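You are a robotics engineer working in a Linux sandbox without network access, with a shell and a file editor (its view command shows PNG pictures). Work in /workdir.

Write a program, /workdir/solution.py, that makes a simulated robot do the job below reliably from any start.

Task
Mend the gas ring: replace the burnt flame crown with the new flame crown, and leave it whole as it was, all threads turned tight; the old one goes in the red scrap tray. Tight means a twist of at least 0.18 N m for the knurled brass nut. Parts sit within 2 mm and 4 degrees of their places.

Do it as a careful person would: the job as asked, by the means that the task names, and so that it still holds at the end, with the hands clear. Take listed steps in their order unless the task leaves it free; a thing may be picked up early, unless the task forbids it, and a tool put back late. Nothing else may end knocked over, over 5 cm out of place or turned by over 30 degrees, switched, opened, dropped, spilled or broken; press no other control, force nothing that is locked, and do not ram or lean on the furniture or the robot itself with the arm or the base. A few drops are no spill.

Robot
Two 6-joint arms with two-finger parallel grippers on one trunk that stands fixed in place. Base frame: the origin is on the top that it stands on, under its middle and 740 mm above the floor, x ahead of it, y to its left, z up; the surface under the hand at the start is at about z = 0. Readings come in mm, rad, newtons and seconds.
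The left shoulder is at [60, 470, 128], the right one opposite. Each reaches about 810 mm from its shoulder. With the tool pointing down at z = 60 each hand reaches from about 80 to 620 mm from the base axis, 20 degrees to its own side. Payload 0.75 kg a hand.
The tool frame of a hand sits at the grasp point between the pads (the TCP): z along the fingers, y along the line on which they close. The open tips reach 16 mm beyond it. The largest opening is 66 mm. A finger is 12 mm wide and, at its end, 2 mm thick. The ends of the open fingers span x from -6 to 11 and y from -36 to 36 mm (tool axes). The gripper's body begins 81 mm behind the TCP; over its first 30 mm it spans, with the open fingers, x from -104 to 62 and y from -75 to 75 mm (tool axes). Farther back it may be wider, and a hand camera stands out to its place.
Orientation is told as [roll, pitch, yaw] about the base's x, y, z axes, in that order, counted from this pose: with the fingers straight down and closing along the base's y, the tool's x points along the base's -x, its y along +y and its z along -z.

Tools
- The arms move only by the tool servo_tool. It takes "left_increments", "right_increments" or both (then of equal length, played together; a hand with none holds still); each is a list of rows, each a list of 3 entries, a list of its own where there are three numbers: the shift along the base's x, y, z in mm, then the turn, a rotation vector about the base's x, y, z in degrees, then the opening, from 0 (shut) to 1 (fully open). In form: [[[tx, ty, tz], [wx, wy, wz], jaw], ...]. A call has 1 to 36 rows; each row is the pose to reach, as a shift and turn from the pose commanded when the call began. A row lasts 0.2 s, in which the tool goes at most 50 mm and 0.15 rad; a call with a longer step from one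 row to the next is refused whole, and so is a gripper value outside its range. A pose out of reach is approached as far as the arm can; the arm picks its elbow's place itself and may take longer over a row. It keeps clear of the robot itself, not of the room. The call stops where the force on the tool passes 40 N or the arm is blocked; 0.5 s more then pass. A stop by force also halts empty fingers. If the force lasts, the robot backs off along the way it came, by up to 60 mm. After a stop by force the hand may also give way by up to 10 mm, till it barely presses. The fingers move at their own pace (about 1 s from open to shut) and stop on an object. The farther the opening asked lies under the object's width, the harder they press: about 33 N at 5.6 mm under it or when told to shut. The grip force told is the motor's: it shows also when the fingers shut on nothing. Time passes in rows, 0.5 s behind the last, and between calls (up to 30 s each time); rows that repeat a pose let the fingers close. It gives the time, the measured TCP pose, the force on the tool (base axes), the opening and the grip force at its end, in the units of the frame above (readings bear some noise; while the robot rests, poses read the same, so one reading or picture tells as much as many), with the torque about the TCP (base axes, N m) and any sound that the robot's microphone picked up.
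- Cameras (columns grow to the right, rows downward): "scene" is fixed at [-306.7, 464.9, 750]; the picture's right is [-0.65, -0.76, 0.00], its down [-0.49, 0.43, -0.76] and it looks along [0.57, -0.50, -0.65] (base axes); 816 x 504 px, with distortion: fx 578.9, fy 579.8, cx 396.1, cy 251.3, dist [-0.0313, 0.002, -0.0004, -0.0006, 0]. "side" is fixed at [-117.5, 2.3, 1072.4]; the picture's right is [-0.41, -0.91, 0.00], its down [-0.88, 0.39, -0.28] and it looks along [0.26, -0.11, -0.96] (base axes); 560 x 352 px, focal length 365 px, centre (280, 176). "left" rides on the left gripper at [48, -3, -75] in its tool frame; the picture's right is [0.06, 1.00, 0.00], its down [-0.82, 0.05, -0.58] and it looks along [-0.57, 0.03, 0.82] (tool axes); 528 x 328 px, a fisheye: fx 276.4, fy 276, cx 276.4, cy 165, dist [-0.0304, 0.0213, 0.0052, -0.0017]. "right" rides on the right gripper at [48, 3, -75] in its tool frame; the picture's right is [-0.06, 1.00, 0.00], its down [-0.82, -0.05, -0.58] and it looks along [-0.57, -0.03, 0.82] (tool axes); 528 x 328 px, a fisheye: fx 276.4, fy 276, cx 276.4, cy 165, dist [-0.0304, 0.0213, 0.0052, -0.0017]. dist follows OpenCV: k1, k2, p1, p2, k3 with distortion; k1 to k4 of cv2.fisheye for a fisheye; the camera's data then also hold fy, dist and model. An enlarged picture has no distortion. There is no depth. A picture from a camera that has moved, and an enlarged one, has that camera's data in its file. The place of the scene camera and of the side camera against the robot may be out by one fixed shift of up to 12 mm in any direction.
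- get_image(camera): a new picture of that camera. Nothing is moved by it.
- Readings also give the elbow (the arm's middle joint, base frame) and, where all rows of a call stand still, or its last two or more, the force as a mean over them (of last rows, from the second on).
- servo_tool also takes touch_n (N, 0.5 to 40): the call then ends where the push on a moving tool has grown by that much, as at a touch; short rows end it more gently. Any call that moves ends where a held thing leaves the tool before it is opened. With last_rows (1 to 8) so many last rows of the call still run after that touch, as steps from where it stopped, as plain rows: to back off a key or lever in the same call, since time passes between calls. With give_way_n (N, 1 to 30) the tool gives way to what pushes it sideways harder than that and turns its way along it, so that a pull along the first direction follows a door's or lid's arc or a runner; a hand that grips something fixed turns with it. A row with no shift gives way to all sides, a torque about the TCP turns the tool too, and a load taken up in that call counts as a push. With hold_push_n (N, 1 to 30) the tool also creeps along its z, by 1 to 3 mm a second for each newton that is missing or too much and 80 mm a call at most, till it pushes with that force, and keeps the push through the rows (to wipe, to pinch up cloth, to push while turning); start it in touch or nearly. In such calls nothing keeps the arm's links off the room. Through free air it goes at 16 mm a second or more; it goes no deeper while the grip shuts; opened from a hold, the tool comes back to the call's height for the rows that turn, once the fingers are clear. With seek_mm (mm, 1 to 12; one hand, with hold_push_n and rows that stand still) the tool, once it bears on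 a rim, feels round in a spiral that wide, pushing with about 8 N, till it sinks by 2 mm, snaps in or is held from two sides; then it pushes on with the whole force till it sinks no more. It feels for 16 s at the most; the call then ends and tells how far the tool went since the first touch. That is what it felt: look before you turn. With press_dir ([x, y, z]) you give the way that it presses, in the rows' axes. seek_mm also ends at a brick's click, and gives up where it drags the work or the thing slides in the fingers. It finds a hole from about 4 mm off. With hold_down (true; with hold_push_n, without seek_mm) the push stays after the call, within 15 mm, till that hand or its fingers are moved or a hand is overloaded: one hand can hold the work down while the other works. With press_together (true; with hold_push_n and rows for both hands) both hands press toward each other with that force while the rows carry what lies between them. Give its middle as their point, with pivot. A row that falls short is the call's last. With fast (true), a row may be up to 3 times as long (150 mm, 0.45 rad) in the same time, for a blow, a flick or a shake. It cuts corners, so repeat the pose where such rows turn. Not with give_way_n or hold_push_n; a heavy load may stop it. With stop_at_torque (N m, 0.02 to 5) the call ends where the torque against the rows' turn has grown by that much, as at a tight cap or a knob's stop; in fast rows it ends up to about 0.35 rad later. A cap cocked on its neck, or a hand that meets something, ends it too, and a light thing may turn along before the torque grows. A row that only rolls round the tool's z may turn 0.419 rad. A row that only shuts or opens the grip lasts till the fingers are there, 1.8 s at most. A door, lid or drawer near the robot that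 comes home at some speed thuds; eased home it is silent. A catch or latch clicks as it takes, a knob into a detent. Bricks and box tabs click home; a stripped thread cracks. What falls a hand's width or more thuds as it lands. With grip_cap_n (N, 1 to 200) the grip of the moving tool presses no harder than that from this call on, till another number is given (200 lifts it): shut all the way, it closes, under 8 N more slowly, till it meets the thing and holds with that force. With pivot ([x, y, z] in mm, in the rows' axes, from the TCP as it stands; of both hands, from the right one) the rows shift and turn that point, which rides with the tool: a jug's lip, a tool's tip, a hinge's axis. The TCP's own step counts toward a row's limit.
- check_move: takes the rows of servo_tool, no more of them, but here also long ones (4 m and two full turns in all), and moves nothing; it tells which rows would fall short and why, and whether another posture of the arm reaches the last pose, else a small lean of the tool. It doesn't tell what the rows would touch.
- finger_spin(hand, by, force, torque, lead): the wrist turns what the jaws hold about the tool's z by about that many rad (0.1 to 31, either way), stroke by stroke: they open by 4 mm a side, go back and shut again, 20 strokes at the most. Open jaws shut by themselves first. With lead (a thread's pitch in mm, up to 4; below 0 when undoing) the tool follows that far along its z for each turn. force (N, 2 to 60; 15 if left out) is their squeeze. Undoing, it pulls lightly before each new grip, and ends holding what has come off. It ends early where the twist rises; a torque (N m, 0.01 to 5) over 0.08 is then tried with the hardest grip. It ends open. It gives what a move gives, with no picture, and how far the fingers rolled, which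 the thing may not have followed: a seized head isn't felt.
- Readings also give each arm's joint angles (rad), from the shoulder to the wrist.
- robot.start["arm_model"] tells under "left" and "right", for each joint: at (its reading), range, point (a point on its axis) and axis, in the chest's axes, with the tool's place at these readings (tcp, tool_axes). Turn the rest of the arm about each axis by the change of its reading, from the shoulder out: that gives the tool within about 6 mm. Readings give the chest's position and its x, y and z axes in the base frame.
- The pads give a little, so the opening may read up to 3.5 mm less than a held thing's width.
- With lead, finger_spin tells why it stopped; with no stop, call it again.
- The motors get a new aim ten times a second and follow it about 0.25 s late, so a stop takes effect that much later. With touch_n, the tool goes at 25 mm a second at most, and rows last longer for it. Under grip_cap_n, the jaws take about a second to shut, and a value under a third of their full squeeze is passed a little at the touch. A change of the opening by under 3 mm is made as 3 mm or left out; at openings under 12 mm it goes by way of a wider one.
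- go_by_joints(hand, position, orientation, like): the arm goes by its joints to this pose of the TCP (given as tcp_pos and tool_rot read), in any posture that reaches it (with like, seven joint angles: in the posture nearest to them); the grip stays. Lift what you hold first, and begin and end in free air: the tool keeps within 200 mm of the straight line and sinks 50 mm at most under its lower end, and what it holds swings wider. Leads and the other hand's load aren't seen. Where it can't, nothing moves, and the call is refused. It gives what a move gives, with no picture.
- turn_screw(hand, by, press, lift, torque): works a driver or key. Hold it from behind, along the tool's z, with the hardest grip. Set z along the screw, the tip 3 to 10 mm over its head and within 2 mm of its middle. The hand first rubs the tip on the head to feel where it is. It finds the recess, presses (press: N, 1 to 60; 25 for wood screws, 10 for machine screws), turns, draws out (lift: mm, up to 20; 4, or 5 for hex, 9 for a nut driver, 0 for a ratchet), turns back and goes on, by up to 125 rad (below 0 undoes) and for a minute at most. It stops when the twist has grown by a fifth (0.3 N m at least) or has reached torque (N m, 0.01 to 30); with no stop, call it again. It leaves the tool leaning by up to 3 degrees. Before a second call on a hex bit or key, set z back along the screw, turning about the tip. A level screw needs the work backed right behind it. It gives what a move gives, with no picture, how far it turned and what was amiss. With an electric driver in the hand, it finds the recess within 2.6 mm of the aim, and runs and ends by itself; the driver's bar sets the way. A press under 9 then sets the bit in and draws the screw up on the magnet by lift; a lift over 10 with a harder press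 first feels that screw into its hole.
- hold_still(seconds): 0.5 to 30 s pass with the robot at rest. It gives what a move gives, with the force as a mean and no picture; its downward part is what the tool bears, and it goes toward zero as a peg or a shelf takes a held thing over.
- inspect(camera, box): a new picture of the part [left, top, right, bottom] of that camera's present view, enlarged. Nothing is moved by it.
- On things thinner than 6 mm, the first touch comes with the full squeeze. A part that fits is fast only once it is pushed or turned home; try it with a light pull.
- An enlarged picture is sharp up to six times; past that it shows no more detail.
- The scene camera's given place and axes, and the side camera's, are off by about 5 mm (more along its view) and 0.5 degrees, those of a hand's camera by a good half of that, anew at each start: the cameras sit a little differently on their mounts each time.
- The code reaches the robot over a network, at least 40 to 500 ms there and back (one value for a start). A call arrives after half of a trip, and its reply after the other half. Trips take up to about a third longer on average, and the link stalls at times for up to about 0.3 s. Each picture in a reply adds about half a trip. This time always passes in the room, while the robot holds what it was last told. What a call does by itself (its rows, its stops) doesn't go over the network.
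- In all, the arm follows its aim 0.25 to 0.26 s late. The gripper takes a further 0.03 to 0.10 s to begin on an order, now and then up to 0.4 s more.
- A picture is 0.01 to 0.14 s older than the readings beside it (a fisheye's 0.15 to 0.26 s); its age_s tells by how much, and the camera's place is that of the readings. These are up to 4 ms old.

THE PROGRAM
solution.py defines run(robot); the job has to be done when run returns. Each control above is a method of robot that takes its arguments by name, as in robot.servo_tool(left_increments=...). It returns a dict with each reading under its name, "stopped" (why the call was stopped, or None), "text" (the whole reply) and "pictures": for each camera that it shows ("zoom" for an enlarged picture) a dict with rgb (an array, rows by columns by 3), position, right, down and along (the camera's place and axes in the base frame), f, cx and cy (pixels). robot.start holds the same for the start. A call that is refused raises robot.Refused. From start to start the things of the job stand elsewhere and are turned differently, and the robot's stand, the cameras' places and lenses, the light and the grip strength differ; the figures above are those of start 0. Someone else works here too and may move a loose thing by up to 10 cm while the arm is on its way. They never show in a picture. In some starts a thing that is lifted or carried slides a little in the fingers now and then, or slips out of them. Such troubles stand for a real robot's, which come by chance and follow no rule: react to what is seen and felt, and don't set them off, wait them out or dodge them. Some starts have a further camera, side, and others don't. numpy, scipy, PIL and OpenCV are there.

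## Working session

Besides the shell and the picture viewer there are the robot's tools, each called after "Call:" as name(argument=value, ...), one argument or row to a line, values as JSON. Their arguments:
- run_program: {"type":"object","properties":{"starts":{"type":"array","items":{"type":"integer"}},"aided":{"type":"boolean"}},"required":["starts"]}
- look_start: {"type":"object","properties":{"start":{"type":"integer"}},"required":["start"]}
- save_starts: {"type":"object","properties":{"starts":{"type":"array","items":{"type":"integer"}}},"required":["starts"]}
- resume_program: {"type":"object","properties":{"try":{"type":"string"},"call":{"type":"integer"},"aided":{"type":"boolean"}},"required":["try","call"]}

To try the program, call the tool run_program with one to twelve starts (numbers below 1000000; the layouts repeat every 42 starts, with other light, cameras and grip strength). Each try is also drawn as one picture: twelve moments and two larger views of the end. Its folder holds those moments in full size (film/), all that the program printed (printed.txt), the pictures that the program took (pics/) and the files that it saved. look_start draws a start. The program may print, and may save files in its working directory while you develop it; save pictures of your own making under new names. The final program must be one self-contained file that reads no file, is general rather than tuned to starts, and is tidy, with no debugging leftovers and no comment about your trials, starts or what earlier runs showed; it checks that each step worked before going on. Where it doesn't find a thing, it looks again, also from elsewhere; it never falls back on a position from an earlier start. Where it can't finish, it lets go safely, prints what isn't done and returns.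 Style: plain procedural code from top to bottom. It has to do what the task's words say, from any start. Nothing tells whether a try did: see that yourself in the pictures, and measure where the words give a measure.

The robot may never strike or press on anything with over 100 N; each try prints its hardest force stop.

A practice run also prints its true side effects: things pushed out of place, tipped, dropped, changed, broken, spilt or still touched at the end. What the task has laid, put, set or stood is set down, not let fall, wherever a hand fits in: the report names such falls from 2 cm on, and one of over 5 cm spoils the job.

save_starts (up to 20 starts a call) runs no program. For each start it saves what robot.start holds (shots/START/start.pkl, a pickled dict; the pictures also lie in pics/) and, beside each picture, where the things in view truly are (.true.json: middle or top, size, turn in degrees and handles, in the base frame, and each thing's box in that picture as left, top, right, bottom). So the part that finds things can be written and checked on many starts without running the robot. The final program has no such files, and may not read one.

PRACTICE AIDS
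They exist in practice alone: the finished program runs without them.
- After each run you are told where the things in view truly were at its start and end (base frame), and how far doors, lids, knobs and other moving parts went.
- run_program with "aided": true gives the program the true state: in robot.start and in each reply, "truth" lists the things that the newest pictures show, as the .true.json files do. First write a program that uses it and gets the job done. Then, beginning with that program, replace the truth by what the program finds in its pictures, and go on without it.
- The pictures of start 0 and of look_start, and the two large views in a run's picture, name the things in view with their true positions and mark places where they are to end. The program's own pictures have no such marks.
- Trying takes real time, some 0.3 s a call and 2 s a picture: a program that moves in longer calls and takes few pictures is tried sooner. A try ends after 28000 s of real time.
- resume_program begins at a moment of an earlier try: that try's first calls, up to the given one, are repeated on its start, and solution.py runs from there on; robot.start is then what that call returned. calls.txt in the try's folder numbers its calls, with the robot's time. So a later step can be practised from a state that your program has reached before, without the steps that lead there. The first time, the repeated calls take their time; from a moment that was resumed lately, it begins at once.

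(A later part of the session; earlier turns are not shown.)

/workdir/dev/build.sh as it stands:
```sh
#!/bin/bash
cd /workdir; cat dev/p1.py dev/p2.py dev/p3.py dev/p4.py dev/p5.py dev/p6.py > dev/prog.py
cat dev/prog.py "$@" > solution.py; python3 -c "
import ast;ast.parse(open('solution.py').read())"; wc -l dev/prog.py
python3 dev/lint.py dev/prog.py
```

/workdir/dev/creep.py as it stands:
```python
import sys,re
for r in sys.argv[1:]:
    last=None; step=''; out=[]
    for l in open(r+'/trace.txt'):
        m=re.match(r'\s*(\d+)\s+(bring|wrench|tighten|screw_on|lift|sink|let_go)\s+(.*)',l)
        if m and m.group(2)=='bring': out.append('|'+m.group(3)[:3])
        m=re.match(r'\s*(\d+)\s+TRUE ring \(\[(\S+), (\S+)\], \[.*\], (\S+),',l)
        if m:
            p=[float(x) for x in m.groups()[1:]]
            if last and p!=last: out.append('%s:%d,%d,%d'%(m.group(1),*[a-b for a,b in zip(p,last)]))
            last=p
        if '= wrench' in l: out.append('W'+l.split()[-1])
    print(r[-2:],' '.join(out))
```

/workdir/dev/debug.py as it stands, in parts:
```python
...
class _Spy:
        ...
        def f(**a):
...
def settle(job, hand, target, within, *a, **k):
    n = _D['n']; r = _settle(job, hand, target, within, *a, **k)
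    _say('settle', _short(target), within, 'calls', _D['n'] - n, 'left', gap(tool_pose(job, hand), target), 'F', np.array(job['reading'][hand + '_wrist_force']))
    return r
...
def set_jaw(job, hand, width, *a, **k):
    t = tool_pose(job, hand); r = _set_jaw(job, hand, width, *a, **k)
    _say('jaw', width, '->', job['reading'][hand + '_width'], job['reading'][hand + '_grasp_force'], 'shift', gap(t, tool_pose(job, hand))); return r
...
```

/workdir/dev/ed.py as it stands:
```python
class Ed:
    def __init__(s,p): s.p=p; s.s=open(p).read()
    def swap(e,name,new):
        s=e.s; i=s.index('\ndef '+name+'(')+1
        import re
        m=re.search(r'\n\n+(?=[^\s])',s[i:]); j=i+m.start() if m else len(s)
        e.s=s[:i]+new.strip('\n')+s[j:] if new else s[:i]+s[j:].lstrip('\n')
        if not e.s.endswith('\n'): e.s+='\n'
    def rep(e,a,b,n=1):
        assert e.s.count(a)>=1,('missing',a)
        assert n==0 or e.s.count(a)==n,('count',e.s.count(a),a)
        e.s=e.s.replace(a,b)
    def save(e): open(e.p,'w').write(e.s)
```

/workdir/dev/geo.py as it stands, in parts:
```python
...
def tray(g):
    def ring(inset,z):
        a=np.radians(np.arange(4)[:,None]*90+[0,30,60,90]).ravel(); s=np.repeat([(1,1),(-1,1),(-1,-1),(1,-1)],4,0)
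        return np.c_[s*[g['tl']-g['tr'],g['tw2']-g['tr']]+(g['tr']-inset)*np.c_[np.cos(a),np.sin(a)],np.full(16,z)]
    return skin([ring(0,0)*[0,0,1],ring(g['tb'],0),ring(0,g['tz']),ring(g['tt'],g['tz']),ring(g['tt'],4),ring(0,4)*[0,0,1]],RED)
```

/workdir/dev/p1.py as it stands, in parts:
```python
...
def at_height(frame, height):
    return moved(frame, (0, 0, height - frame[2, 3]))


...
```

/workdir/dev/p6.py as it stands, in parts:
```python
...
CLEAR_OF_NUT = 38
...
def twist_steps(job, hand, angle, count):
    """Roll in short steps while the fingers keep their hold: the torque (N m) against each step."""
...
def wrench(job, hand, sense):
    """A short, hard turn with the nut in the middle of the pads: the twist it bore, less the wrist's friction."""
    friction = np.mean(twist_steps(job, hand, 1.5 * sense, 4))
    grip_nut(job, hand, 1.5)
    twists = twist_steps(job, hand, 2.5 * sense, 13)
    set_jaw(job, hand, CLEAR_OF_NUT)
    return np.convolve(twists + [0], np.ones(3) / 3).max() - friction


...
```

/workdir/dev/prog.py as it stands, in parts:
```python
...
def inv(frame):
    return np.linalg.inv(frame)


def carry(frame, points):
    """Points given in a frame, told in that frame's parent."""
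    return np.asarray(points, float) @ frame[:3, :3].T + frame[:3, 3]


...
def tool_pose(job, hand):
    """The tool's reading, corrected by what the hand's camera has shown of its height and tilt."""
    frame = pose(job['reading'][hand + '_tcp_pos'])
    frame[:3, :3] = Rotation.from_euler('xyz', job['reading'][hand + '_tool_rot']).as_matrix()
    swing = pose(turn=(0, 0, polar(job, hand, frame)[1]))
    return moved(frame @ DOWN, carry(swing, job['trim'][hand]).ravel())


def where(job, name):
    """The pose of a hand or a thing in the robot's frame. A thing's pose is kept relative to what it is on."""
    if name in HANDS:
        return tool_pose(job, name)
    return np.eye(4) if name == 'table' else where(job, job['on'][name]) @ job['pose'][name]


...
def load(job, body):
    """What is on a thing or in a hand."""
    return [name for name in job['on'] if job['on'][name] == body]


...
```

Call:
run_program(
  starts=[59,65,66,67,69,70,71,56,61,62],
  aided=true,
)

```text
start 59: the program ran to its end; ended at 1024 s after 832 calls; force stops 0; side effects: none; picture: runs/036_start59/film.png
truly, at the start (base frame, mm): cast iron gas ring middle [244.0, -61.0, 41.0], turned -50.0 degrees; new flame crown middle [297.0, 404.0, 7.0], turned 39.0 degrees; enamel burner cap middle [218.0, -30.0, 65.0], turned -50.0 degrees; pan support middle [218.0, -30.0, 75.0], turned -50.0 degrees; knurled brass nut middle [218.0, -30.0, 76.0], turned -50.0 degrees; burnt flame crown middle [218.0, -30.0, 53.0], turned -50.0 degrees; scrap top [229.0, -427.0, 4.0], turned -85.0 degrees; leaflet middle [608.0, -48.0, 133.0], turned -85.0 degrees; red scrap tray middle [229.0, -427.0, 13.0], turned -85.0 degrees
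truly, at the end (base frame, mm): cast iron gas ring middle [244.0, -62.0, 41.0], turned -50.0 degrees; new flame crown middle [218.0, -31.0, 53.0], turned -20.0 degrees; enamel burner cap middle [218.0, -30.0, 64.0], turned -48.0 degrees; pan support middle [218.0, -31.0, 75.0], turned -50.0 degrees; knurled brass nut middle [218.0, -31.0, 75.0], turned 40.0 degrees; burnt flame crown middle [228.0, -425.0, 11.0], turned -94.0 degrees; scrap top [229.0, -427.0, 4.0], turned -85.0 degrees; red scrap tray middle [229.0, -427.0, 13.0], turned -85.0 degrees; short mould end middle [360.0, 582.0, 35.0], turned 0.0 degrees; draining block middle [360.0, 610.0, 10.0], turned -90.0 degrees; short mould end middle [360.0, 638.0, 35.0], turned 0.0 degrees
Bringing the nut to the base: the nut slipped out of the fingers.
The gas ring is mended.
calls 832 cpu 41

start 65: the program ran to its end; ended at 1142 s after 859 calls; force stops 0; side effects: none; picture: runs/036_start65/film.png
truly, at the start (base frame, mm): cast iron gas ring middle [229.0, 41.0, 41.0], turned -128.0 degrees; new flame crown middle [264.0, 316.0, 7.0], turned 33.0 degrees; enamel burner cap middle [254.0, 73.0, 65.0], turned -128.0 degrees; pan support middle [254.0, 73.0, 75.0], turned -128.0 degrees; knurled brass nut middle [254.0, 73.0, 76.0], turned -128.0 degrees; burnt flame crown middle [254.0, 73.0, 53.0], turned -128.0 degrees; scrap top [243.0, -349.0, 4.0], turned -70.0 degrees; leaflet middle [512.0, -127.0, 133.0], turned -84.0 degrees; red scrap tray middle [243.0, -349.0, 13.0], turned -70.0 degrees; short mould end middle [310.0, 582.0, 35.0], turned 0.0 degrees; draining block middle [310.0, 610.0, 10.0], turned -90.0 degrees
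truly, at the end (base frame, mm): cast iron gas ring middle [228.0, 43.0, 41.0], turned -128.0 degrees; new flame crown middle [253.0, 75.0, 53.0], turned 7.0 degrees; enamel burner cap middle [253.0, 75.0, 64.0], turned -90.0 degrees; pan support middle [253.0, 75.0, 75.0], turned -128.0 degrees; knurled brass nut middle [253.0, 75.0, 75.0], turned -35.0 degrees; burnt flame crown middle [237.0, -349.0, 11.0], turned -115.0 degrees; scrap top [241.0, -350.0, 4.0], turned -71.0 degrees; red scrap tray middle [241.0, -350.0, 13.0], turned -71.0 degrees; short mould end middle [310.0, 582.0, 35.0], turned 0.0 degrees; draining block middle [310.0, 610.0, 10.0], turned -90.0 degrees; leaflet middle [512.0, -127.0, 133.0], turned -84.0 degrees
The gas ring is mended.
calls 859 cpu 61

start 66: the program ran to its end; ended at 1100 s after 849 calls; force stops 0; side effects: none; picture: runs/036_start66/film.png
truly, at the start (base frame, mm): cast iron gas ring middle [246.0, -38.0, 41.0], turned -33.0 degrees; new flame crown middle [295.0, 339.0, 7.0], turned 34.0 degrees; enamel burner cap middle [212.0, -16.0, 65.0], turned -33.0 degrees; pan support middle [212.0, -16.0, 75.0], turned -33.0 degrees; knurled brass nut middle [212.0, -16.0, 76.0], turned -33.0 degrees; burnt flame crown middle [212.0, -16.0, 53.0], turned -33.0 degrees; scrap top [256.0, -308.0, 4.0], turned -94.0 degrees; red scrap tray middle [256.0, -308.0, 13.0], turned -94.0 degrees; leaflet middle [577.0, 99.0, 133.0], turned -89.0 degrees
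truly, at the end (base frame, mm): cast iron gas ring middle [244.0, -41.0, 41.0], turned -32.0 degrees; new flame crown middle [210.0, -19.0, 53.0], turned -32.0 degrees; enamel burner cap middle [210.0, -19.0, 64.0], turned -25.0 degrees; pan support middle [211.0, -20.0, 75.0], turned -32.0 degrees; knurled brass nut middle [210.0, -19.0, 75.0], turned -149.0 degrees; burnt flame crown middle [255.0, -307.0, 11.0], turned -63.0 degrees; scrap top [256.0, -308.0, 4.0], turned -94.0 degrees; red scrap tray middle [256.0, -308.0, 13.0], turned -94.0 degrees; short mould end middle [360.0, 582.0, 35.0], turned 0.0 degrees; draining block middle [360.0, 610.0, 10.0], turned -90.0 degrees; short mould end middle [360.0, 638.0, 35.0], turned 0.0 degrees; leaflet middle [577.0, 99.0, 133.0], turned -89.0 degrees
Bringing the nut to the table: the nut does not come off.
Bringing the new crown to the base: the new crown is not where it was.
The gas ring is mended.
calls 849 cpu 46

start 67: the program ran to its end; ended at 1112 s after 915 calls; force stops 1, the hardest at 40 N; side effects: none; picture: runs/036_start67/film.png
truly, at the start (base frame, mm): cast iron gas ring middle [285.0, 27.0, 41.0], turned -95.0 degrees; new flame crown middle [309.0, 241.0, 7.0], turned 109.0 degrees; enamel burner cap middle [288.0, 67.0, 65.0], turned -95.0 degrees; pan support middle [288.0, 67.0, 75.0], turned -95.0 degrees; knurled brass nut middle [288.0, 67.0, 76.0], turned -95.0 degrees; burnt flame crown middle [288.0, 67.0, 53.0], turned -95.0 degrees; scrap top [318.0, -347.0, 4.0], turned -114.0 degrees; leaflet middle [580.0, 92.0, 133.0], turned -101.0 degrees; red scrap tray middle [318.0, -347.0, 13.0], turned -114.0 degrees
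truly, at the end (base frame, mm): cast iron gas ring middle [284.0, 26.0, 41.0], turned -94.0 degrees; enamel burner cap middle [288.0, 66.0, 64.0], turned -83.0 degrees; pan support middle [288.0, 66.0, 75.0], turned -94.0 degrees; knurled brass nut middle [288.0, 66.0, 75.0], turned -140.0 degrees; burnt flame crown middle [317.0, -346.0, 11.0], turned -145.0 degrees; scrap top [318.0, -347.0, 4.0], turned -114.0 degrees; red scrap tray middle [318.0, -347.0, 13.0], turned -114.0 degrees; short mould end middle [360.0, 582.0, 35.0], turned 0.0 degrees; draining block middle [360.0, 610.0, 10.0], turned -90.0 degrees; short mould end middle [360.0, 638.0, 35.0], turned 0.0 degrees
Bringing the nut to the table: stopped in row 3 (left hand): the force on the tool passed its limit at 40 N (the readings are from after the stop); the commanded pose is now the measured one.
Bringing the nut to the table: the nut does not come off.
Bringing the new crown to the base: the new crown is not where it was.
The gas ring is mended.
calls 915 cpu 62

start 69: the program ran to its end; ended at 1016 s after 793 calls; force stops 0; side effects: none; picture: runs/036_start69/film.png
truly, at the start (base frame, mm): cast iron gas ring middle [288.0, -96.0, 41.0], turned -36.0 degrees; new flame crown middle [271.0, 300.0, 7.0], turned -124.0 degrees; enamel burner cap middle [256.0, -73.0, 65.0], turned -36.0 degrees; pan support middle [256.0, -73.0, 75.0], turned -36.0 degrees; knurled brass nut middle [256.0, -73.0, 76.0], turned -36.0 degrees; burnt flame crown middle [256.0, -73.0, 53.0], turned -36.0 degrees; scrap top [361.0, -422.0, 4.0], turned -116.0 degrees; leaflet middle [606.0, -30.0, 133.0], turned -96.0 degrees; red scrap tray middle [361.0, -422.0, 13.0],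 turned -116.0 degrees
truly, at the end (base frame, mm): cast iron gas ring middle [286.0, -100.0, 41.0], turned -36.0 degrees; new flame crown middle [254.0, -77.0, 53.0], turned -155.0 degrees; enamel burner cap middle [253.0, -75.0, 64.0], turned -23.0 degrees; pan support middle [254.0, -75.0, 75.0], turned -36.0 degrees; knurled brass nut middle [254.0, -76.0, 75.0], turned 65.0 degrees; burnt flame crown middle [362.0, -419.0, 11.0], turned -87.0 degrees; scrap top [361.0, -422.0, 4.0], turned -116.0 degrees; red scrap tray middle [361.0, -422.0, 13.0], turned -116.0 degrees; short mould end middle [360.0, 582.0, 35.0], turned 0.0 degrees; draining block middle [360.0, 610.0, 10.0], turned -90.0 degrees; short mould end middle [360.0, 638.0, 35.0], turned 0.0 degrees
The gas ring is mended.
calls 793 cpu 36

start 70: the program ran to its end; ended at 1238 s after 853 calls; force stops 0; side effects: none; picture: runs/036_start70/film.png
truly, at the start (base frame, mm): cast iron gas ring middle [333.0, 14.0, 41.0], turned -71.0 degrees; new flame crown middle [416.0, 393.0, 7.0], turned -75.0 degrees; enamel burner cap middle [320.0, 51.0, 65.0], turned -71.0 degrees; pan support middle [320.0, 51.0, 75.0], turned -71.0 degrees; knurled brass nut middle [320.0, 51.0, 76.0], turned -71.0 degrees; burnt flame crown middle [320.0, 51.0, 53.0], turned -71.0 degrees; scrap top [227.0, -388.0, 4.0], turned -56.0 degrees; short mould end middle [360.0, 532.0, 35.0], turned 0.0 degrees; leaflet middle [583.0, -135.0, 133.0], turned -91.0 degrees; draining block middle [360.0, 560.0, 10.0], turned -90.0 degrees; short mould end middle [360.0, 588.0, 35.0], turned 0.0 degrees; red scrap tray middle [227.0, -388.0, 13.0], turned -56.0 degrees
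truly, at the end (base frame, mm): cast iron gas ring middle [333.0, 13.0, 41.0], turned -70.0 degrees; new flame crown middle [320.0, 51.0, 53.0], turned -115.0 degrees; enamel burner cap middle [320.0, 51.0, 64.0], turned -25.0 degrees; pan support middle [320.0, 52.0, 75.0], turned -70.0 degrees; knurled brass nut middle [319.0, 51.0, 75.0], turned 109.0 degrees; burnt flame crown middle [225.0, -387.0, 11.0], turned -116.0 degrees; scrap top [227.0, -388.0, 4.0], turned -56.0 degrees; red scrap tray middle [227.0, -388.0, 13.0], turned -56.0 degrees; short mould end middle [360.0, 532.0, 35.0], turned 0.0 degrees; short mould end middle [360.0, 588.0, 35.0], turned 0.0 degrees; draining block middle [360.0, 560.0, 10.0], turned -90.0 degrees; leaflet middle [583.0, -135.0, 133.0], turned -91.0 degrees
Bringing the new crown to the base: the new crown is not where it was.
The gas ring is mended.
calls 853 cpu 54

start 71: the program ran to its end; ended at 1270 s after 796 calls; force stops 0; side effects: none; picture: runs/036_start71/film.png
truly, at the start (base frame, mm): cast iron gas ring middle [322.0, -150.0, 41.0], turned -106.0 degrees; new flame crown middle [362.0, 368.0, 7.0], turned 100.0 degrees; enamel burner cap middle [333.0, -111.0, 65.0], turned -106.0 degrees; pan support middle [333.0, -111.0, 75.0], turned -106.0 degrees; knurled brass nut middle [333.0, -111.0, 76.0], turned -106.0 degrees; burnt flame crown middle [333.0, -111.0, 53.0], turned -106.0 degrees; scrap top [378.0, -397.0, 4.0], turned -67.0 degrees; red scrap tray middle [378.0, -397.0, 13.0], turned -67.0 degrees; leaflet middle [579.0, 7.0, 133.0], turned -92.0 degrees
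truly, at the end (base frame, mm): cast iron gas ring middle [320.0, -152.0, 41.0], turned -106.0 degrees; new flame crown middle [332.0, -114.0, 53.0], turned 58.0 degrees; enamel burner cap middle [331.0, -112.0, 64.0], turned -153.0 degrees; pan support middle [331.0, -113.0, 75.0], turned -106.0 degrees; knurled brass nut middle [331.0, -113.0, 75.0], turned -154.0 degrees; burnt flame crown middle [379.0, -397.0, 11.0], turned -143.0 degrees; scrap top [378.0, -397.0, 4.0], turned -67.0 degrees; red scrap tray middle [378.0, -397.0, 13.0], turned -67.0 degrees; short mould end middle [360.0, 582.0, 35.0], turned 0.0 degrees; draining block middle [360.0, 610.0, 10.0], turned -90.0 degrees; short mould end middle [360.0, 638.0, 35.0], turned 0.0 degrees
The gas ring is mended.
calls 796 cpu 48

start 56: the program ran to its end; ended at 1000 s after 813 calls; force stops 0; side effects: none; picture: runs/036_start56/film.png
truly, at the start (base frame, mm): cast iron gas ring middle [277.0, -18.0, 41.0], turned -68.0 degrees; new flame crown middle [196.0, 410.0, 7.0], turned 12.0 degrees; enamel burner cap middle [262.0, 19.0, 65.0], turned -68.0 degrees; pan support middle [262.0, 19.0, 75.0], turned -68.0 degrees; knurled brass nut middle [262.0, 19.0, 76.0], turned -68.0 degrees; burnt flame crown middle [262.0, 19.0, 53.0], turned -68.0 degrees; scrap top [241.0, -357.0, 4.0], turned -107.0 degrees; leaflet middle [561.0, -92.0, 133.0], turned -79.0 degrees; red scrap tray middle [241.0, -357.0, 13.0], turned -107.0 degrees; short mould end middle [360.0, 532.0, 35.0], turned 0.0 degrees
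truly, at the end (base frame, mm): cast iron gas ring middle [276.0, -16.0, 41.0], turned -69.0 degrees; new flame crown middle [262.0, 21.0, 53.0], turned -23.0 degrees; enamel burner cap middle [262.0, 21.0, 64.0], turned -113.0 degrees; pan support middle [262.0, 21.0, 75.0], turned -69.0 degrees; knurled brass nut middle [262.0, 21.0, 75.0], turned 170.0 degrees; burnt flame crown middle [239.0, -359.0, 11.0], turned -107.0 degrees; scrap top [241.0, -357.0, 4.0], turned -107.0 degrees; red scrap tray middle [241.0, -357.0, 13.0], turned -107.0 degrees; short mould end middle [360.0, 532.0, 35.0], turned 0.0 degrees; short mould end middle [360.0, 588.0, 35.0], turned 0.0 degrees; draining block middle [360.0, 560.0, 10.0], turned -90.0 degrees; leaflet middle [561.0, -92.0, 133.0], turned -79.0 degrees
Bringing the nut to the base: the nut is not where it was.
The gas ring is mended.
calls 813 cpu 44

start 61: the program ran to its end; ended at 1118 s after 911 calls; force stops 0; side effects: none; picture: runs/036_start61/film.png
truly, at the start (base frame, mm): cast iron gas ring middle [313.0, -99.0, 41.0], turned -119.0 degrees; new flame crown middle [275.0, 178.0, 7.0], turned 151.0 degrees; enamel burner cap middle [333.0, -64.0, 65.0], turned -119.0 degrees; pan support middle [333.0, -64.0, 75.0], turned -119.0 degrees; knurled brass nut middle [333.0, -64.0, 76.0], turned -119.0 degrees; burnt flame crown middle [333.0, -64.0, 53.0], turned -119.0 degrees; scrap top [295.0, -396.0, 4.0], turned -60.0 degrees; red scrap tray middle [295.0, -396.0, 13.0], turned -60.0 degrees; leaflet middle [586.0, -155.0, 133.0], turned -88.0 degrees
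truly, at the end (base frame, mm): cast iron gas ring middle [309.0, -108.0, 41.0], turned -118.0 degrees; new flame crown middle [328.0, -73.0, 53.0], turned 135.0 degrees; enamel burner cap middle [328.0, -73.0, 64.0], turned -141.0 degrees; pan support middle [328.0, -72.0, 75.0], turned -118.0 degrees; knurled brass nut middle [328.0, -72.0, 75.0], turned -3.0 degrees; burnt flame crown middle [294.0, -395.0, 11.0], turned -149.0 degrees; scrap top [295.0, -396.0, 4.0], turned -60.0 degrees; red scrap tray middle [295.0, -396.0, 13.0], turned -60.0 degrees; short mould end middle [360.0, 532.0, 35.0], turned 0.0 degrees; draining block middle [360.0, 560.0, 10.0], turned -90.0 degrees; leaflet middle [586.0, -155.0, 133.0], turned -88.0 degrees
Bringing the support to the base: the support does not lie right.
The gas ring is mended.
calls 911 cpu 54

start 62: the program ran to its end; ended at 1240 s after 868 calls; force stops 0; side effects: none; picture: runs/036_start62/film.png
truly, at the start (base frame, mm): cast iron gas ring middle [245.0, 15.0, 41.0], turned -70.0 degrees; new flame crown middle [212.0, 215.0, 7.0], turned 171.0 degrees; enamel burner cap middle [231.0, 53.0, 65.0], turned -70.0 degrees; pan support middle [231.0, 53.0, 75.0], turned -70.0 degrees; knurled brass nut middle [231.0, 53.0, 76.0], turned -70.0 degrees; burnt flame crown middle [231.0, 53.0, 53.0], turned -70.0 degrees; scrap top [323.0, -348.0, 4.0], turned -107.0 degrees; leaflet middle [575.0, -7.0, 133.0], turned -91.0 degrees; red scrap tray middle [323.0, -348.0, 13.0], turned -107.0 degrees
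truly, at the end (base frame, mm): cast iron gas ring middle [243.0, 18.0, 41.0], turned -70.0 degrees; new flame crown middle [229.0, 55.0, 53.0], turned -143.0 degrees; enamel burner cap middle [229.0, 55.0, 64.0], turned -66.0 degrees; pan support middle [230.0, 55.0, 75.0], turned -70.0 degrees; knurled brass nut middle [229.0, 55.0, 75.0], turned -42.0 degrees; burnt flame crown middle [324.0, -345.0, 11.0], turned -106.0 degrees; scrap top [323.0, -348.0, 4.0], turned -107.0 degrees; red scrap tray middle [323.0, -348.0, 13.0], turned -107.0 degrees; short mould end middle [360.0, 582.0, 35.0], turned 0.0 degrees; draining block middle [360.0, 610.0, 10.0], turned -90.0 degrees; short mould end middle [360.0, 638.0, 35.0], turned 0.0 degrees
The gas ring is mended.
calls 868 cpu 36
```

```bash
cd /workdir; for s in 67; do grep -n "STOPPED\|TROUBLE" runs/036_start$s/trace.txt | cut -c1-170; done; n=$(grep -n "STOPPED" runs/036_start67/trace.txt | head -1 | cut -d: -f1); sed -n "$((n-32)),$((n+8))p" runs/036_start67/trace.txt | cut -c1-170
```

```text
198: 114    STOPPED servo_tool stopped in row 3 (left hand): the force on the tool passed its limit at 40 N (the readings are from after the stop); the commanded pose is 
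199: 114   TROUBLE stopped in row 3 (left hand): the force on the tool passed its limit at 40 N (the readings are from after the stop); the commanded pose is now the meas
388: 236   TROUBLE the nut does not come off
676: 432   TROUBLE the new crown is not where it was
1115: 735    STOPPED servo_tool stopped in row 10 (left hand): the torque grew by the amount asked; the commanded pose is now the measured one
 101         TRUE nut ([288.0, 67.0], [69.0, 82.0], -90.0, 0)
 101         TRUE old crown ([288.0, 68.0], [46.0, 60.0], -92.0, 0)
 102         TRUE cap ([288.0, 68.0], [60.0, 69.0], -93.0, 0)
 102         TRUE nut ([288.0, 67.0], [69.0, 82.0], -92.0, 0)
 103         TRUE cap ([288.0, 67.0], [60.0, 69.0], -92.0, 0)
 103         TRUE nut ([288.0, 68.0], [69.0, 82.0], -86.0, 0)
 103         TRUE old crown ([288.0, 68.0], [46.0, 60.0], -91.0, 0)
 104         TRUE nut ([288.0, 68.0], [69.0, 82.0], -84.0, 0)
 105         TRUE nut ([288.0, 68.0], [69.0, 82.0], -81.0, 0)
 106         TRUE nut ([288.0, 68.0], [69.0, 82.0], -79.0, 0)
 107         TRUE nut ([288.0, 68.0], [69.0, 82.0], -76.0, 0)
 108         TRUE nut ([288.0, 68.0], [69.0, 82.0], -74.0, 0)
 108     = twist_steps [0.16,0.11,0.18,0.28,0.37,0.36,0.36,0.39,0.33,0.30,0.23,0.20,0.15]
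 109     jaw 38 -> 38.4 0.1 shift [-0.4   0.5  -0.4   0.22  0.14  0.12]
 109    = wrench 0.31
 110       TRUE cap ([288.0, 67.0], [60.0, 69.0], -94.0, 0)
 110    observe  left nut
 112       fit +base q 0.66 n 897 at [284.88  64.35  69.8 ] yaw -91.7 moved [-0.34  0.73 -0.2   0.1  -0.19  0.14]
 112       fit +base q 0.66 n 903 at [284.88  64.39  69.77] yaw -91.7 moved [-0.    0.03 -0.02 -0.02  0.02 -0.01]
 112       fit +base q 0.66 n 895 at [284.88  64.37  69.79] yaw -91.7 moved [ 0.    0.01 -0.01  0.    0.02 -5.  ]
 112       fit +base q 0.66 n 900 at [284.89  64.38  69.79] yaw -91.7 moved [ 0.01  0.02 -0.   -0.04  0.01  5.  ]
 112       fit +base q 0.66 n 898 at [284.89  64.39  69.78] yaw -91.7 moved [ 0.    0.02 -0.01 -0.01  0.01 -0.01]
 112       fit +base q 0.65 n 903 at [284.88  64.37  69.78] yaw -91.7 moved [-0.    0.   -0.01  0.02  0.01 -5.01]
 112       fit +base q 0.65 n 901 at [284.88  64.35  69.79] yaw -91.7 moved [-0.   -0.02  0.   -0.   -0.02  4.99]
 112       trim [0.29 0.7  1.04]
 112       fit nut q 0.59 n 157 at [285.3   64.34  69.91] yaw -91.8 moved [ 0.43 -0.02  0.36 -0.06 -0.83 -0.03]
 112       fit nut q 0.56 n 156 at [284.91  64.42  69.51] yaw -91.5 moved [ 0.08  0.07 -0.04 -0.    0.    0.21]
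 112       part nut [-0.08  0.08 69.51] tilt 0.0 yaw 0.2 True ([288.0, 68.0], [69.0, 82.0], -74.0, 0)
 114       TRUE ring ([285.0, 26.0], [0.0, 81.0], -95.0, 0)
 114       TRUE cap ([288.0, 65.0], [60.0, 69.0], -99.0, 0)
 114       TRUE nut ([288.0, 66.0], [69.0, 82.0], -78.0, 0)
 114       TRUE old crown ([288.0, 65.0], [46.0, 60.0], -98.0, 0)
 114    STOPPED servo_tool stopped in row 3 (left hand): the force on the tool passed its limit at 40 N (the readings are from after the stop); the commanded pose is now 
 114   TROUBLE stopped in row 3 (left hand): the force on the tool passed its limit at 40 N (the readings are from after the stop); the commanded pose is now the measured
 114  back_off 
 115   jaw 48.4 -> 48.5 0.1 shift [-0.5  -0.3   0.    0.    0.   -0.11]
 117   jaw 66 -> 66.0 0.0 shift [-0.1   0.    0.6  -0.05  0.03  0.  ]
 118   jaw 76.0 -> 66.0 0.0 shift [0. 0. 0. 0. 0. 0.]
 120   jaw 66 -> 66.0 0.0 shift [ 0.  -0.1  0.   0.   0.   0. ]
 120  bring  nut table
 120   unscrew  left
```

```bash
cd /workdir; for s in 66 67 70 56; do n=$(grep -n "TROUBLE.*not where" runs/036_start$s/trace.txt | head -1 | cut -d: -f1); echo == $s; sed -n "$((n-13)),$((n))p" runs/036_start$s/trace.txt | grep -v "fit.*q 0.[01]" | cut -c1-150; done
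```

```text
== 66
 365    observe  left new crown 30
 367       fit +new crown q 0.87 n 356 at [293.48 334.45   0.39] yaw -9.6 moved [ 0.23 -0.18  0.39 -0.08  0.08  0.06]
 367       trim [ 2.11 -0.29  2.96]
 368       TRUE new crown ([349.0, 387.0], [0.0, 14.0], 36.0, 0)
 370    settle [295.4 333.6  44.6] 2 calls 3 left [ 0.29  0.13  2.29  0.05 -0.01 -0.13] F [ 1.4 -0.7 -1.5]
 370    observe  left new crown
 372   TROUBLE the new crown is not where it was
== 67
 426    observe  left new crown 30
 428       fit +new crown q 0.80 n 354 at [306.31 237.76   0.4 ] yaw 6.8 moved [-1.61  0.16  0.4  -0.01  0.22 -0.08]
 428       trim [1.56 0.88 1.94]
 429       TRUE new crown ([337.0, 297.0], [0.0, 14.0], 113.0, 0)
 430    settle [307.4 235.9  44.6] 2 calls 2 left [ 0.2  -0.74  0.74 -0.44 -0.72  0.42] F [0.  1.1 0.5]
 430    observe  left new crown
 432   TROUBLE the new crown is not where it was
== 70
 348       fit +new crown q 0.83 n 372 at [416.29 392.81  -0.22] yaw -0.8 moved [-0.07 -0.02 -0.22  0.09 -0.11  0.03]
 348       trim [ 1.9  -2.69  1.36]
 349       TRUE new crown ([329.0, 389.0], [0.0, 14.0], -74.0, 0)
 350       TRUE new crown ([318.0, 389.0], [0.0, 14.0], -73.0, 0)
 350    settle [417.8 391.7  44.6] 2 calls 2 left [-0.3  -0.23  0.6   0.1  -0.1  -0.05] F [0.2 0.3 1.5]
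 350    observe  left new crown
 352   TROUBLE the new crown is not where it was
== 56
 468    observe  left nut 30
 470       fit +nut q 0.83 n 83 at [110.13 109.67   0.14] yaw -80.8 moved [ 0.13  0.1   0.14 -0.04 -0.02 -0.09]
 470       trim [ 0.84 -0.12  2.09]
 471       TRUE nut ([191.0, 132.0], [0.0, 13.0], 171.0, 0)
 472    settle [111.3 108.2  43.8] 2 calls 2 left [-0.19 -0.31  1.5  -0.36 -0.26 -0.01] F [-0.1  0.7  0.9]
 472    observe  left nut
 474   TROUBLE the nut is not where it was
```

```bash
cd /workdir; export OPENBLAS_NUM_THREADS=1; cat dev/steps.py; python3 dev/steps.py runs/036_start67 left 84 116 | cut -c1-190; python3 dev/lg.py 1.0 2 036_start67:111,112
```

```text
import sys,pickle; sys.path.insert(0,'dev')
from prog import *
np.set_printoptions(precision=1,suppress=True,linewidth=220,formatter={'float':lambda x:'%5.1f'%x})
L=pickle.load(open(sys.argv[1]+'/log.pkl','rb')); h=sys.argv[2]; a,b=int(sys.argv[3]),int(sys.argv[4])
M=L[0][2]['arm_model'][h] if 'arm_model' in L[0][2] else None
def T(r):
    f=pose(r[h+'_tcp_pos']); f[:3,:3]=Rotation.from_euler('xyz',r[h+'_tool_rot']).as_matrix(); return f
def jac(r):
    F=pose((0,0,128)); cols=[]
    for j in (0,1,3,4,5,6):
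        ax=np.array(M['axis'][j]); p=np.array(M['point'][j]); w=F[:3,:3]@ax
        cols.append(np.r_[np.radians(np.cross(w,r[h+'_tcp_pos']-carry(F,p))),w])
        F=F@pose(p,ax*np.degrees(r[h+'_joint angles'][j]-M['at'][j]))@pose(-p)
    return np.transpose(cols)
last=L[0][2]
for e in L:
    if e[0]=='call' and h+'_tcp_pos' in e[4]:
        r=e[4]
        if a<=e[1]<=b:
            rows=e[3].get(h+'_increments'); c=np.r_[rows[-1][0],rows[-1][1]] if rows else np.zeros(6); m=gap(T(last),T(r)); J=jac(r)
            if len(sys.argv)>5: print(e[1],'%.1f'%(r['time_s']-last['time_s']),'cmd',10*np.linalg.solve(J,c),'mov',10*np.linalg.solve(J,m))
            else: print(e[1],'%.1f'%(r['time_s']-last['time_s']),len(rows or []),'cmd',c,'mov',m,'F',np.array(r[h+'_wrist_force']),r[h+'_width'])
        last=r
84 1.6 3 cmd [  0.0   0.0   0.0   0.0   0.0   0.0] mov [  0.1  -0.1   0.0   0.0   0.0   0.0] F [ -0.5   1.5  -0.2] 37.9
85 1.4 4 cmd [  0.4   2.1 -15.9  -5.1  -0.4   0.4] mov [ -0.9   1.9 -22.1  -4.1  -0.0   0.3] F [  2.8  -5.1   0.3] 37.9
86 1.2 3 cmd [  1.3   0.2   6.2  -1.0  -0.4   0.1] mov [  1.6   0.0   5.5  -1.3  -0.3  -0.1] F [  2.9  -5.2   0.7] 37.9
87 1.2 3 cmd [  0.0   0.0   0.0  -0.0   0.1   1.5] mov [  0.5   0.1  -0.1  -0.2   0.0   0.9] F [  1.7  -3.9  -0.1] 37.9
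88 1.2 3 cmd [  0.0   0.0   0.0  -0.0   0.1   1.5] mov [  0.5   0.7   0.1   0.2  -0.0   2.0] F [  1.3  -1.1  -1.4] 37.9
89 1.1 3 cmd [  0.0   0.0   0.0  -0.0   0.1   1.5] mov [ -0.1   0.1   0.2   0.0   0.1   1.3] F [  0.0  -1.4  -1.5] 37.9
90 1.2 3 cmd [  0.0   0.0   0.0  -0.0   0.1   1.5] mov [ -0.5  -0.5   0.2  -0.2   0.2   1.1] F [  2.1  -2.4  -0.7] 37.9
93 1.7 3 cmd [ -2.3   1.0 -16.5   0.7   0.2  -0.1] mov [  1.2   0.5  -6.2  -0.3  -0.6   0.5] F [  0.9  -1.7   1.5] 37.9
94 1.2 3 cmd [ -3.5   0.5 -10.3   1.0   0.8  -0.6] mov [ -3.3   0.7  -9.6   1.0   0.7  -0.2] F [  0.5  -0.4   1.3] 37.9
95 1.4 3 cmd [  0.0   0.0   0.0   0.0   0.0   0.0] mov [ -0.2  -0.1  -0.3   0.0   0.1  -0.0] F [  0.5   0.4   2.8] 24.7
96 1.2 3 cmd [  0.0   0.0   0.0  -0.0   0.1   2.5] mov [ -0.1   0.0   0.0   0.0  -0.0   1.5] F [  0.2   1.4   3.1] 24.7
97 1.2 3 cmd [  0.0   0.0   0.0  -0.0   0.1   2.5] mov [ -0.2   0.0   0.0   0.0   0.1   2.8] F [  0.5   0.8   3.9] 24.5
98 1.2 3 cmd [  0.0   0.0   0.0  -0.0   0.1   2.5] mov [ -0.2   0.1   0.0  -0.1   0.1   2.1] F [ -0.1   2.4   3.5] 24.5
99 1.2 3 cmd [  0.0   0.0   0.0  -0.0   0.1   2.5] mov [ -0.1   0.0   0.0   0.2   0.1   2.3] F [  0.5  -0.1   4.9] 24.2
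100 1.2 3 cmd [  0.0   0.0   0.0  -0.0   0.1   2.5] mov [ -0.2  -0.1  -0.1  -0.1   0.0   2.5] F [  1.5  -0.5   4.1] 24.5
101 1.1 3 cmd [  0.0   0.0   0.0  -0.0   0.1   2.5] mov [ -0.1   0.0  -0.4  -0.0   0.0   2.7] F [  0.6  -0.1   4.3] 24.2
102 1.2 3 cmd [  0.0   0.0   0.0  -0.0   0.1   2.5] mov [ -0.3   0.1  -0.4   0.2   0.2   2.3] F [  0.4   2.4   0.7] 24.5
103 1.2 3 cmd [  0.0   0.0   0.0  -0.0   0.1   2.5] mov [  0.0  -0.1  -0.5   0.0   0.0   2.5] F [  0.6   0.1   6.3] 24.2
104 1.2 3 cmd [  0.0   0.0   0.0  -0.0   0.1   2.5] mov [  0.0  -0.1   0.1   0.0   0.1   2.5] F [  0.0   1.5   1.5] 24.2
105 1.2 3 cmd [  0.0   0.0   0.0  -0.0   0.1   2.5] mov [  0.0  -0.1  -0.1  -0.0  -0.1   2.5] F [  0.6  -1.1   7.2] 24.5
106 1.2 3 cmd [  0.0   0.0   0.0  -0.0   0.1   2.5] mov [ -0.2  -0.4   0.2   0.0   0.1   2.8] F [  0.5  -0.8   2.6] 24.5
107 1.1 3 cmd [  0.0   0.0   0.0  -0.0   0.1   2.5] mov [  0.0  -0.1   0.1  -0.0   0.1   2.5] F [  0.6  -1.1   4.6] 24.5
108 1.2 3 cmd [  0.0   0.0   0.0  -0.0   0.1   2.5] mov [  0.0  -0.1   0.0  -0.1  -0.0   2.6] F [  2.4  -2.8   3.0] 24.5
109 1.4 3 cmd [  0.0   0.0   0.0   0.0   0.0   0.0] mov [ -0.4   0.5  -0.4   0.2   0.1   0.1] F [ -0.1  -1.6   2.7] 38.4
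110 1.4 4 cmd [  0.0   0.0   0.0   0.0  -1.2 -37.4] mov [  0.3   1.0  -1.9  -0.3  -0.8 -36.3] F [  0.5  -0.3   2.6] 38.4
113 3.6 3 cmd [  2.5  -0.7   3.2  -0.5  -0.9   0.0] mov [  1.4  -1.1   0.0  -0.2  -0.4  -0.3] F [  1.1  -3.6   0.5] 38.4
114 1.1 3 cmd [  1.1   0.4   3.2  -0.2  -0.5   0.0] mov [  2.4   2.3   2.8   0.2  -0.3   0.2] F [ -1.4   2.6  -1.0] 38.4
115 1.4 3 cmd [  0.0   0.0   0.0   0.0   0.0   0.0] mov [ -0.5  -0.3   0.0  -0.0   0.0  -0.1] F [ -1.3   1.7   0.8] 48.5
116 1.4 4 cmd [  0.0   0.0  46.2   0.0   0.0   0.0] mov [ -0.3   0.0  33.6   1.2   0.7   0.0] F [  0.6  -1.0  -1.4] 48.5
```

View /tmp/m.png

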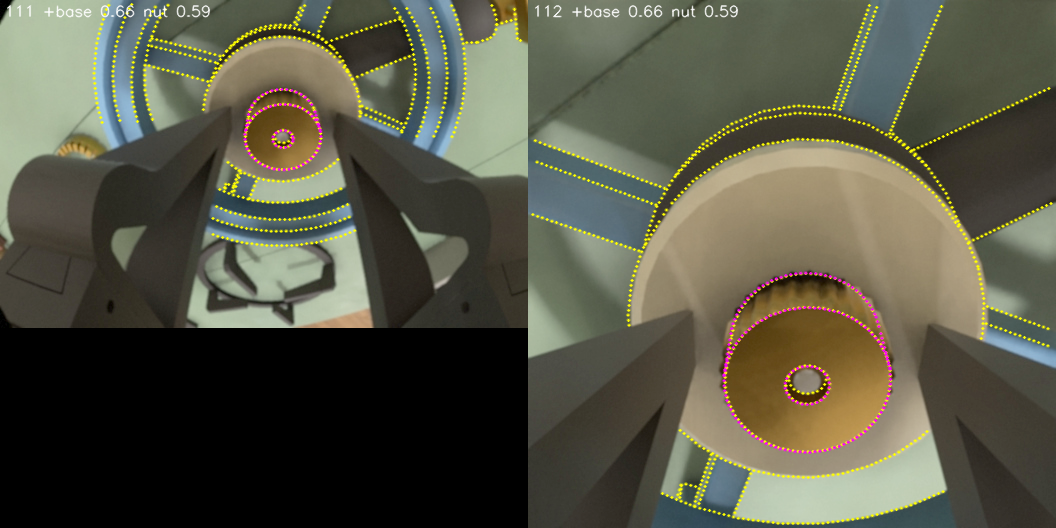

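```bash
cd /workdir; export OPENBLAS_NUM_THREADS=1; cat > dev/tips.py <<'E'
# height of the lower fingertip over the cap after each pure roll of the wrist near the nut
import sys,pickle; sys.path.insert(0,'/workdir/dev')
from prog import *
for run in sys.argv[1:]:
    L=pickle.load(open(run+'/log.pkl','rb')); st=None; out={'open':[],'stroke':[],'step':[]}; step=''
    for e in L:
        if e[0]=='enter':
            st=e[4]
            if e[2]=='bring': step=e[3][2]
        if e[0]=='fit': st=e[7]
        if e[0]=='call' and e[2]=='servo_tool' and st and 'base' in st['pose'] and st['on'].get('nut')=='base' and st['on']['support']!='base':
            h=[k for k in e[3] if 'incr' in k][0].split('_')[0]; rows=e[3][h+'_increments']; c=rows[-1]
            if abs(c[1][2])<1.3 or abs(c[0][0])+abs(c[0][1])>0: continue
            job=dict(st); job['reading']=e[4]; w=e[4][h+'_width']
            p=carry(inv(where(job,'base'))@tool_pose(job,h),[(2,s*w/2,16) for s in (-1,1)]); z=p[:,2].min()-69
            if z<12: out['open' if c[2]>0 else 'stroke' if abs(c[1][2])>5 else 'step'].append((z,e[1],step[0],e[4][h+'_wrist_force'][2]))
    print(run[5:],' | '.join('%s %d low %d: '%(k,len(v),sum(x[0]<0.7 for x in v))+' '.join('%.1f(%d%s F%.0f)'%x for x in sorted(v)[:2]) for k,v in out.items()))
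E
python3 dev/tips.py runs/034_* runs/036_*; python3 dev/creep.py runs/036_* | cut -c1-200
```

```text
034_start49 open 25 low 3: 0.3(715b F2) 0.3(714b F4) | stroke 17 low 0: 3.0(660b F-2) 3.8(651b F-0) | step 52 low 0: 2.3(724b F0) 2.3(723b F-1)
034_start51 open 29 low 0: 1.9(762b F-0) 2.0(763b F1) | stroke 17 low 0: 3.5(120t F2) 4.6(654b F-0) | step 65 low 0: 1.7(758b F2) 1.7(757b F0)
034_start52 open 25 low 0: 2.0(731b F0) 2.1(730b F0) | stroke 17 low 0: 3.5(133t F3) 3.9(143t F4) | step 52 low 0: 1.9(721b F1) 1.9(720b F-0)
034_start53 open 24 low 0: 2.0(724b F-0) 2.1(721b F0) | stroke 16 low 0: 4.2(653b F1) 4.5(643b F0) | step 52 low 0: 1.3(743b F1) 1.3(740b F1)
034_start54 open 25 low 0: 1.9(743b F-1) 1.9(744b F0) | stroke 17 low 0: 3.1(648b F4) 3.2(129t F6) | step 52 low 0: 1.8(740b F2) 1.8(739b F0)
034_start55 open 26 low 0: 1.4(624b F2) 1.5(623b F1) | stroke 18 low 0: 2.5(105t F3) 3.3(578b F5) | step 52 low 0: 2.6(633b F0) 2.6(632b F1)
034_start59 open 24 low 3: 0.6(754b F3) 0.6(755b F3) | stroke 16 low 0: 2.1(131t F-1) 3.1(710b F2) | step 52 low 0: 1.7(748b F2) 1.8(747b F3)
034_start60 open 24 low 0: 0.7(662b F0) 0.8(660b F2) | stroke 16 low 0: 3.1(614b F1) 3.9(608b F1) | step 52 low 0: 1.8(657b F3) 1.8(656b F4)
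034_start63 open 24 low 7: 0.4(688b F1) 0.4(689b F3) | stroke 17 low 0: 2.3(612b F3) 2.4(638b F3) | step 52 low 26: 0.0(678b F4) 0.1(679b F4)
034_start64 open 25 low 4: 0.2(672b F4) 0.5(669b F3) | stroke 17 low 0: 3.2(622b F3) 3.8(616b F2) | step 52 low 0: 1.3(659b F6) 1.4(667b F2)
036_start56 open 24 low 0: 1.5(682b F0) 1.5(680b F-0) | stroke 16 low 0: 2.9(633b F1) 3.0(108t F-1) | step 52 low 0: 2.2(93t F3) 2.2(94t F3)
036_start59 open 25 low 1: 0.4(111t F1) 1.3(728b F0) | stroke 17 low 0: 3.7(658b F0) 4.0(652b F4) | step 52 low 0: 1.6(107t F5) 1.7(108t F5)
036_start61 open 28 low 3: 0.5(659b F-1) 0.6(657b F-1) | stroke 16 low 0: 3.3(605b F-0) 3.6(595b F2) | step 65 low 0: 1.5(101t F0) 1.6(104t F0)
036_start62 open 28 low 0: 1.2(117t F-0) 1.8(733b F2) | stroke 20 low 0: 1.7(685b F3) 2.6(144t F3) | step 52 low 0: 2.2(104t F1) 2.2(105t F2)
036_start65 open 25 low 1: 0.6(107t F0) 2.1(750b F1) | stroke 17 low 0: 2.1(674b F2) 2.7(668b F-0) | step 52 low 3: 0.7(101t F2) 0.7(102t F5)
036_start66 open 24 low 0: 1.8(722b F1) 1.9(721b F1) | stroke 16 low 0: 2.7(674b F0) 3.0(664b F2) | step 52 low 0: 2.0(102t F-1) 2.1(103t F-2)
036_start67 open 25 low 0: 0.7(110t F3) 1.0(162t F1) | stroke 16 low 0: 2.4(735b F2) 2.6(729b F-0) | step 65 low 0: 1.5(155t F6) 1.5(158t F4)
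036_start69 open 26 low 0: 1.8(693b F-0) 1.9(694b F-0) | stroke 18 low 0: 3.3(616b F1) 4.3(129t F3) | step 52 low 0: 2.3(702b F1) 2.3(704b F1)
036_start70 open 25 low 0: 2.6(748b F0) 2.7(747b F-0) | stroke 17 low 0: 3.7(115t F-3) 3.9(679b F1) | step 52 low 0: 2.5(757b F3) 2.5(758b F2)
036_start71 open 24 low 0: 1.3(101t F1) 3.1(128t F0) | stroke 16 low 0: 3.1(108t F-3) 3.8(613b F3) | step 52 low 0: 2.0(92t F2) 2.0(95t F3)
56 |sup |nut W0.26 128:0,1,0 |cap |old |new |cap |nut |nut 585:0,1,0 W0.39 W0.39 717:0,0,-1 718:-1,0,0 W0.36 |sup
59 |sup |nut W0.29 |cap |old 291:0,-1,0 |new |cap |nut |nut W0.34 W0.37 W0.44 |sup
61 |sup |nut 99:0,-1,0 W0.33 146:-1,-2,0 170:-1,-1,0 178:-1,-4,1 |cap 258:-1,0,0 |old |new |cap |nut 605:0,-1,0 W0.17 W0.35 W0.37 W0.34 |sup |sup
62 |sup |nut 104:0,1,0 W0.27 125:-1,1,0 153:0,1,0 |cap |old 332:-1,0,0 |new |cap |nut W0.38 W0.39 W0.38 |sup
65 |sup |nut 96:0,1,0 W0.31 |cap |old 306:0,-1,0 |new |cap |nut 582:0,1,0 640:-1,2,0 W0.38 W0.40 W0.37 |sup 846:0,-1,0
66 |sup |nut 92:0,-1,0 W0.18 155:0,-1,0 181:-1,-1,0 |nut |cap |old |new |new |cap |nut 674:-1,0,1 W0.35 W0.36 W0.37 |sup
67 |sup |nut W0.31 114:0,-1,0 |nut W0.13 200:-1,0,0 |nut |cap |old |new |new |cap |nut 648:0,0,1 W0.43 W0.43 W0.38 |sup
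69 |sup |nut 95:0,-1,0 W0.31 114:0,-1,0 |cap 241:-1,0,0 |old |new |cap |nut 590:0,-1,0 596:-1,-1,0 W0.37 W0.36 W0.40 |sup
70 |sup |nut 89:0,-1,0 W0.28 159:0,1,0 |cap |old |new |new |cap |nut W0.40 W0.41 W0.39 |sup 835:0,-1,0 840:0,0,1
71 |sup |nut W0.32 141:-1,-1,0 157:1,0,0 165:-1,0,0 |cap 233:1,0,0 |old |new |cap |nut 531:-1,0,0 587:-1,-1,0 W0.34 W0.43 W0.38 |sup
```

```bash
cd /workdir; for s in 66 67; do n=$(grep -n "TROUBLE.*come off" runs/036_start$s/trace.txt | head -1 | cut -d: -f1); echo == $s; head -$((n+75)) runs/036_start$s/trace.txt | tail -150 | grep "part nut\|TROUBLE\|lift" | cut -c1-130; done
```

```text
== 66
 124       part nut [-0.01 -0.06 71.69] tilt 0.0 yaw 0.0 True ([212.0, -17.0], [71.0, 84.0], -126.0, 0)
 131       part nut [-0.03 -0.06 72.36] tilt 0.0 yaw 0.0 True ([212.0, -17.0], [72.0, 85.0], 173.0, 0)
 141       part nut [-0.07  0.02 72.61] tilt 0.0 yaw -0.0 True ([212.0, -17.0], [72.0, 85.0], 113.0, 0)
 150       part nut [-0.11  0.02 72.91] tilt 0.0 yaw -0.1 True ([212.0, -17.0], [73.0, 86.0], 53.0, 0)
 159       part nut [ 0.04 -0.04 75.63] tilt 0.0 yaw -0.3 True ([212.0, -18.0], [74.0, 87.0], -7.0, 0)
 170       part nut [ 0.17 -0.04 74.69] tilt 0.0 yaw -0.2 True ([212.0, -18.0], [75.0, 88.0], -67.0, 0)
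 179   lift  right nut
 186   TROUBLE the nut does not come off
 196       part nut [ 0.09 -0.02 74.61] tilt 0.0 yaw 0.0 True ([212.0, -19.0], [75.0, 88.0], -66.0, 0)
 199       part nut [ 0.1  -0.01 74.45] tilt 0.0 yaw -0.2 True ([212.0, -19.0], [75.0, 88.0], -66.0, 0)
 211       part nut [-0.05  0.04 74.96] tilt 0.0 yaw 0.3 True ([212.0, -19.0], [75.0, 88.0], -66.0, 0)
 219       part nut [ 0.01 -0.06 75.03] tilt 0.0 yaw 0.1 True ([212.0, -19.0], [75.0, 88.0], -126.0, 0)
 223   lift  right nut
== 67
 204       part nut [-0.14  0.03 72.94] tilt 0.0 yaw -0.2 True ([288.0, 66.0], [72.0, 85.0], 70.0, 0)
 211       part nut [-0.08  0.11 73.2 ] tilt 0.0 yaw -0.2 True ([288.0, 66.0], [73.0, 86.0], 10.0, 0)
 218       part nut [-0.16  0.05 74.66] tilt 0.0 yaw 0.2 True ([288.0, 66.0], [74.0, 87.0], -51.0, 0)
 226       part nut [-0.13  0.04 74.44] tilt 0.0 yaw -0.0 True ([288.0, 66.0], [75.0, 88.0], -112.0, 0)
 229   lift  left nut
 236   TROUBLE the nut does not come off
 246       part nut [-0.02  0.01 74.17] tilt 0.0 yaw -0.1 True ([288.0, 67.0], [75.0, 88.0], -111.0, 0)
 249       part nut [-0.05  0.04 74.24] tilt 0.0 yaw -0.3 True ([288.0, 67.0], [75.0, 88.0], -111.0, 0)
 261       part nut [-0.    0.11 74.65] tilt 0.0 yaw -0.0 True ([288.0, 67.0], [75.0, 88.0], -111.0, 0)
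 270       part nut [-0.09  0.03 74.38] tilt 0.0 yaw -0.2 True ([287.0, 67.0], [75.0, 88.0], -170.0, 0)
 275   lift  left nut
```

```bash
cd /workdir; export OPENBLAS_NUM_THREADS=1
cat > /tmp/e.py <<'E'
import sys; sys.path.insert(0,'dev')
from ed import Ed
e=Ed('dev/p6.py')
e.rep("""    twists = twist_steps(job, hand, 2.5 * sense, 13)
    set_jaw(job, hand, CLEAR_OF_NUT)
""","""    height = tool_pose(job, hand)[2, 3]
    twists = twist_steps(job, hand, 2.5 * sense, 13)
    set_jaw(job, hand, CLEAR_OF_NUT)
    settle(job, hand, at_height(tool_pose(job, hand), height + 1.5), 1.5)  # the arm sags toward the cap as it turns
""")
e.save()
s=open('dev/p1.py').read()
if not s.startswith('"""'):
    open('dev/p1.py','w').write('''"""Replace the burnt flame crown of a gas ring.

The pan support, the nut and the cap are laid on the table and the burnt crown in the scrap tray. Then the new crown,
the cap, the nut (turned tight) and the support go back on the casting, which is called the base here.

The arms are soft and their readings are off, so every grip and every placing is steered by sight: models of the
fingers and the parts are fitted to the edges in the hand camera's pictures. Each step is checked in the same way, and
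tried again from wherever the part then is. Lengths are in mm and angles in degrees.
"""
'''+s)
E
python3 /tmp/e.py && dev/build.sh dev/debug.py
```

```text
1208 dev/prog.py
unused: ['run'] long lines: []
```

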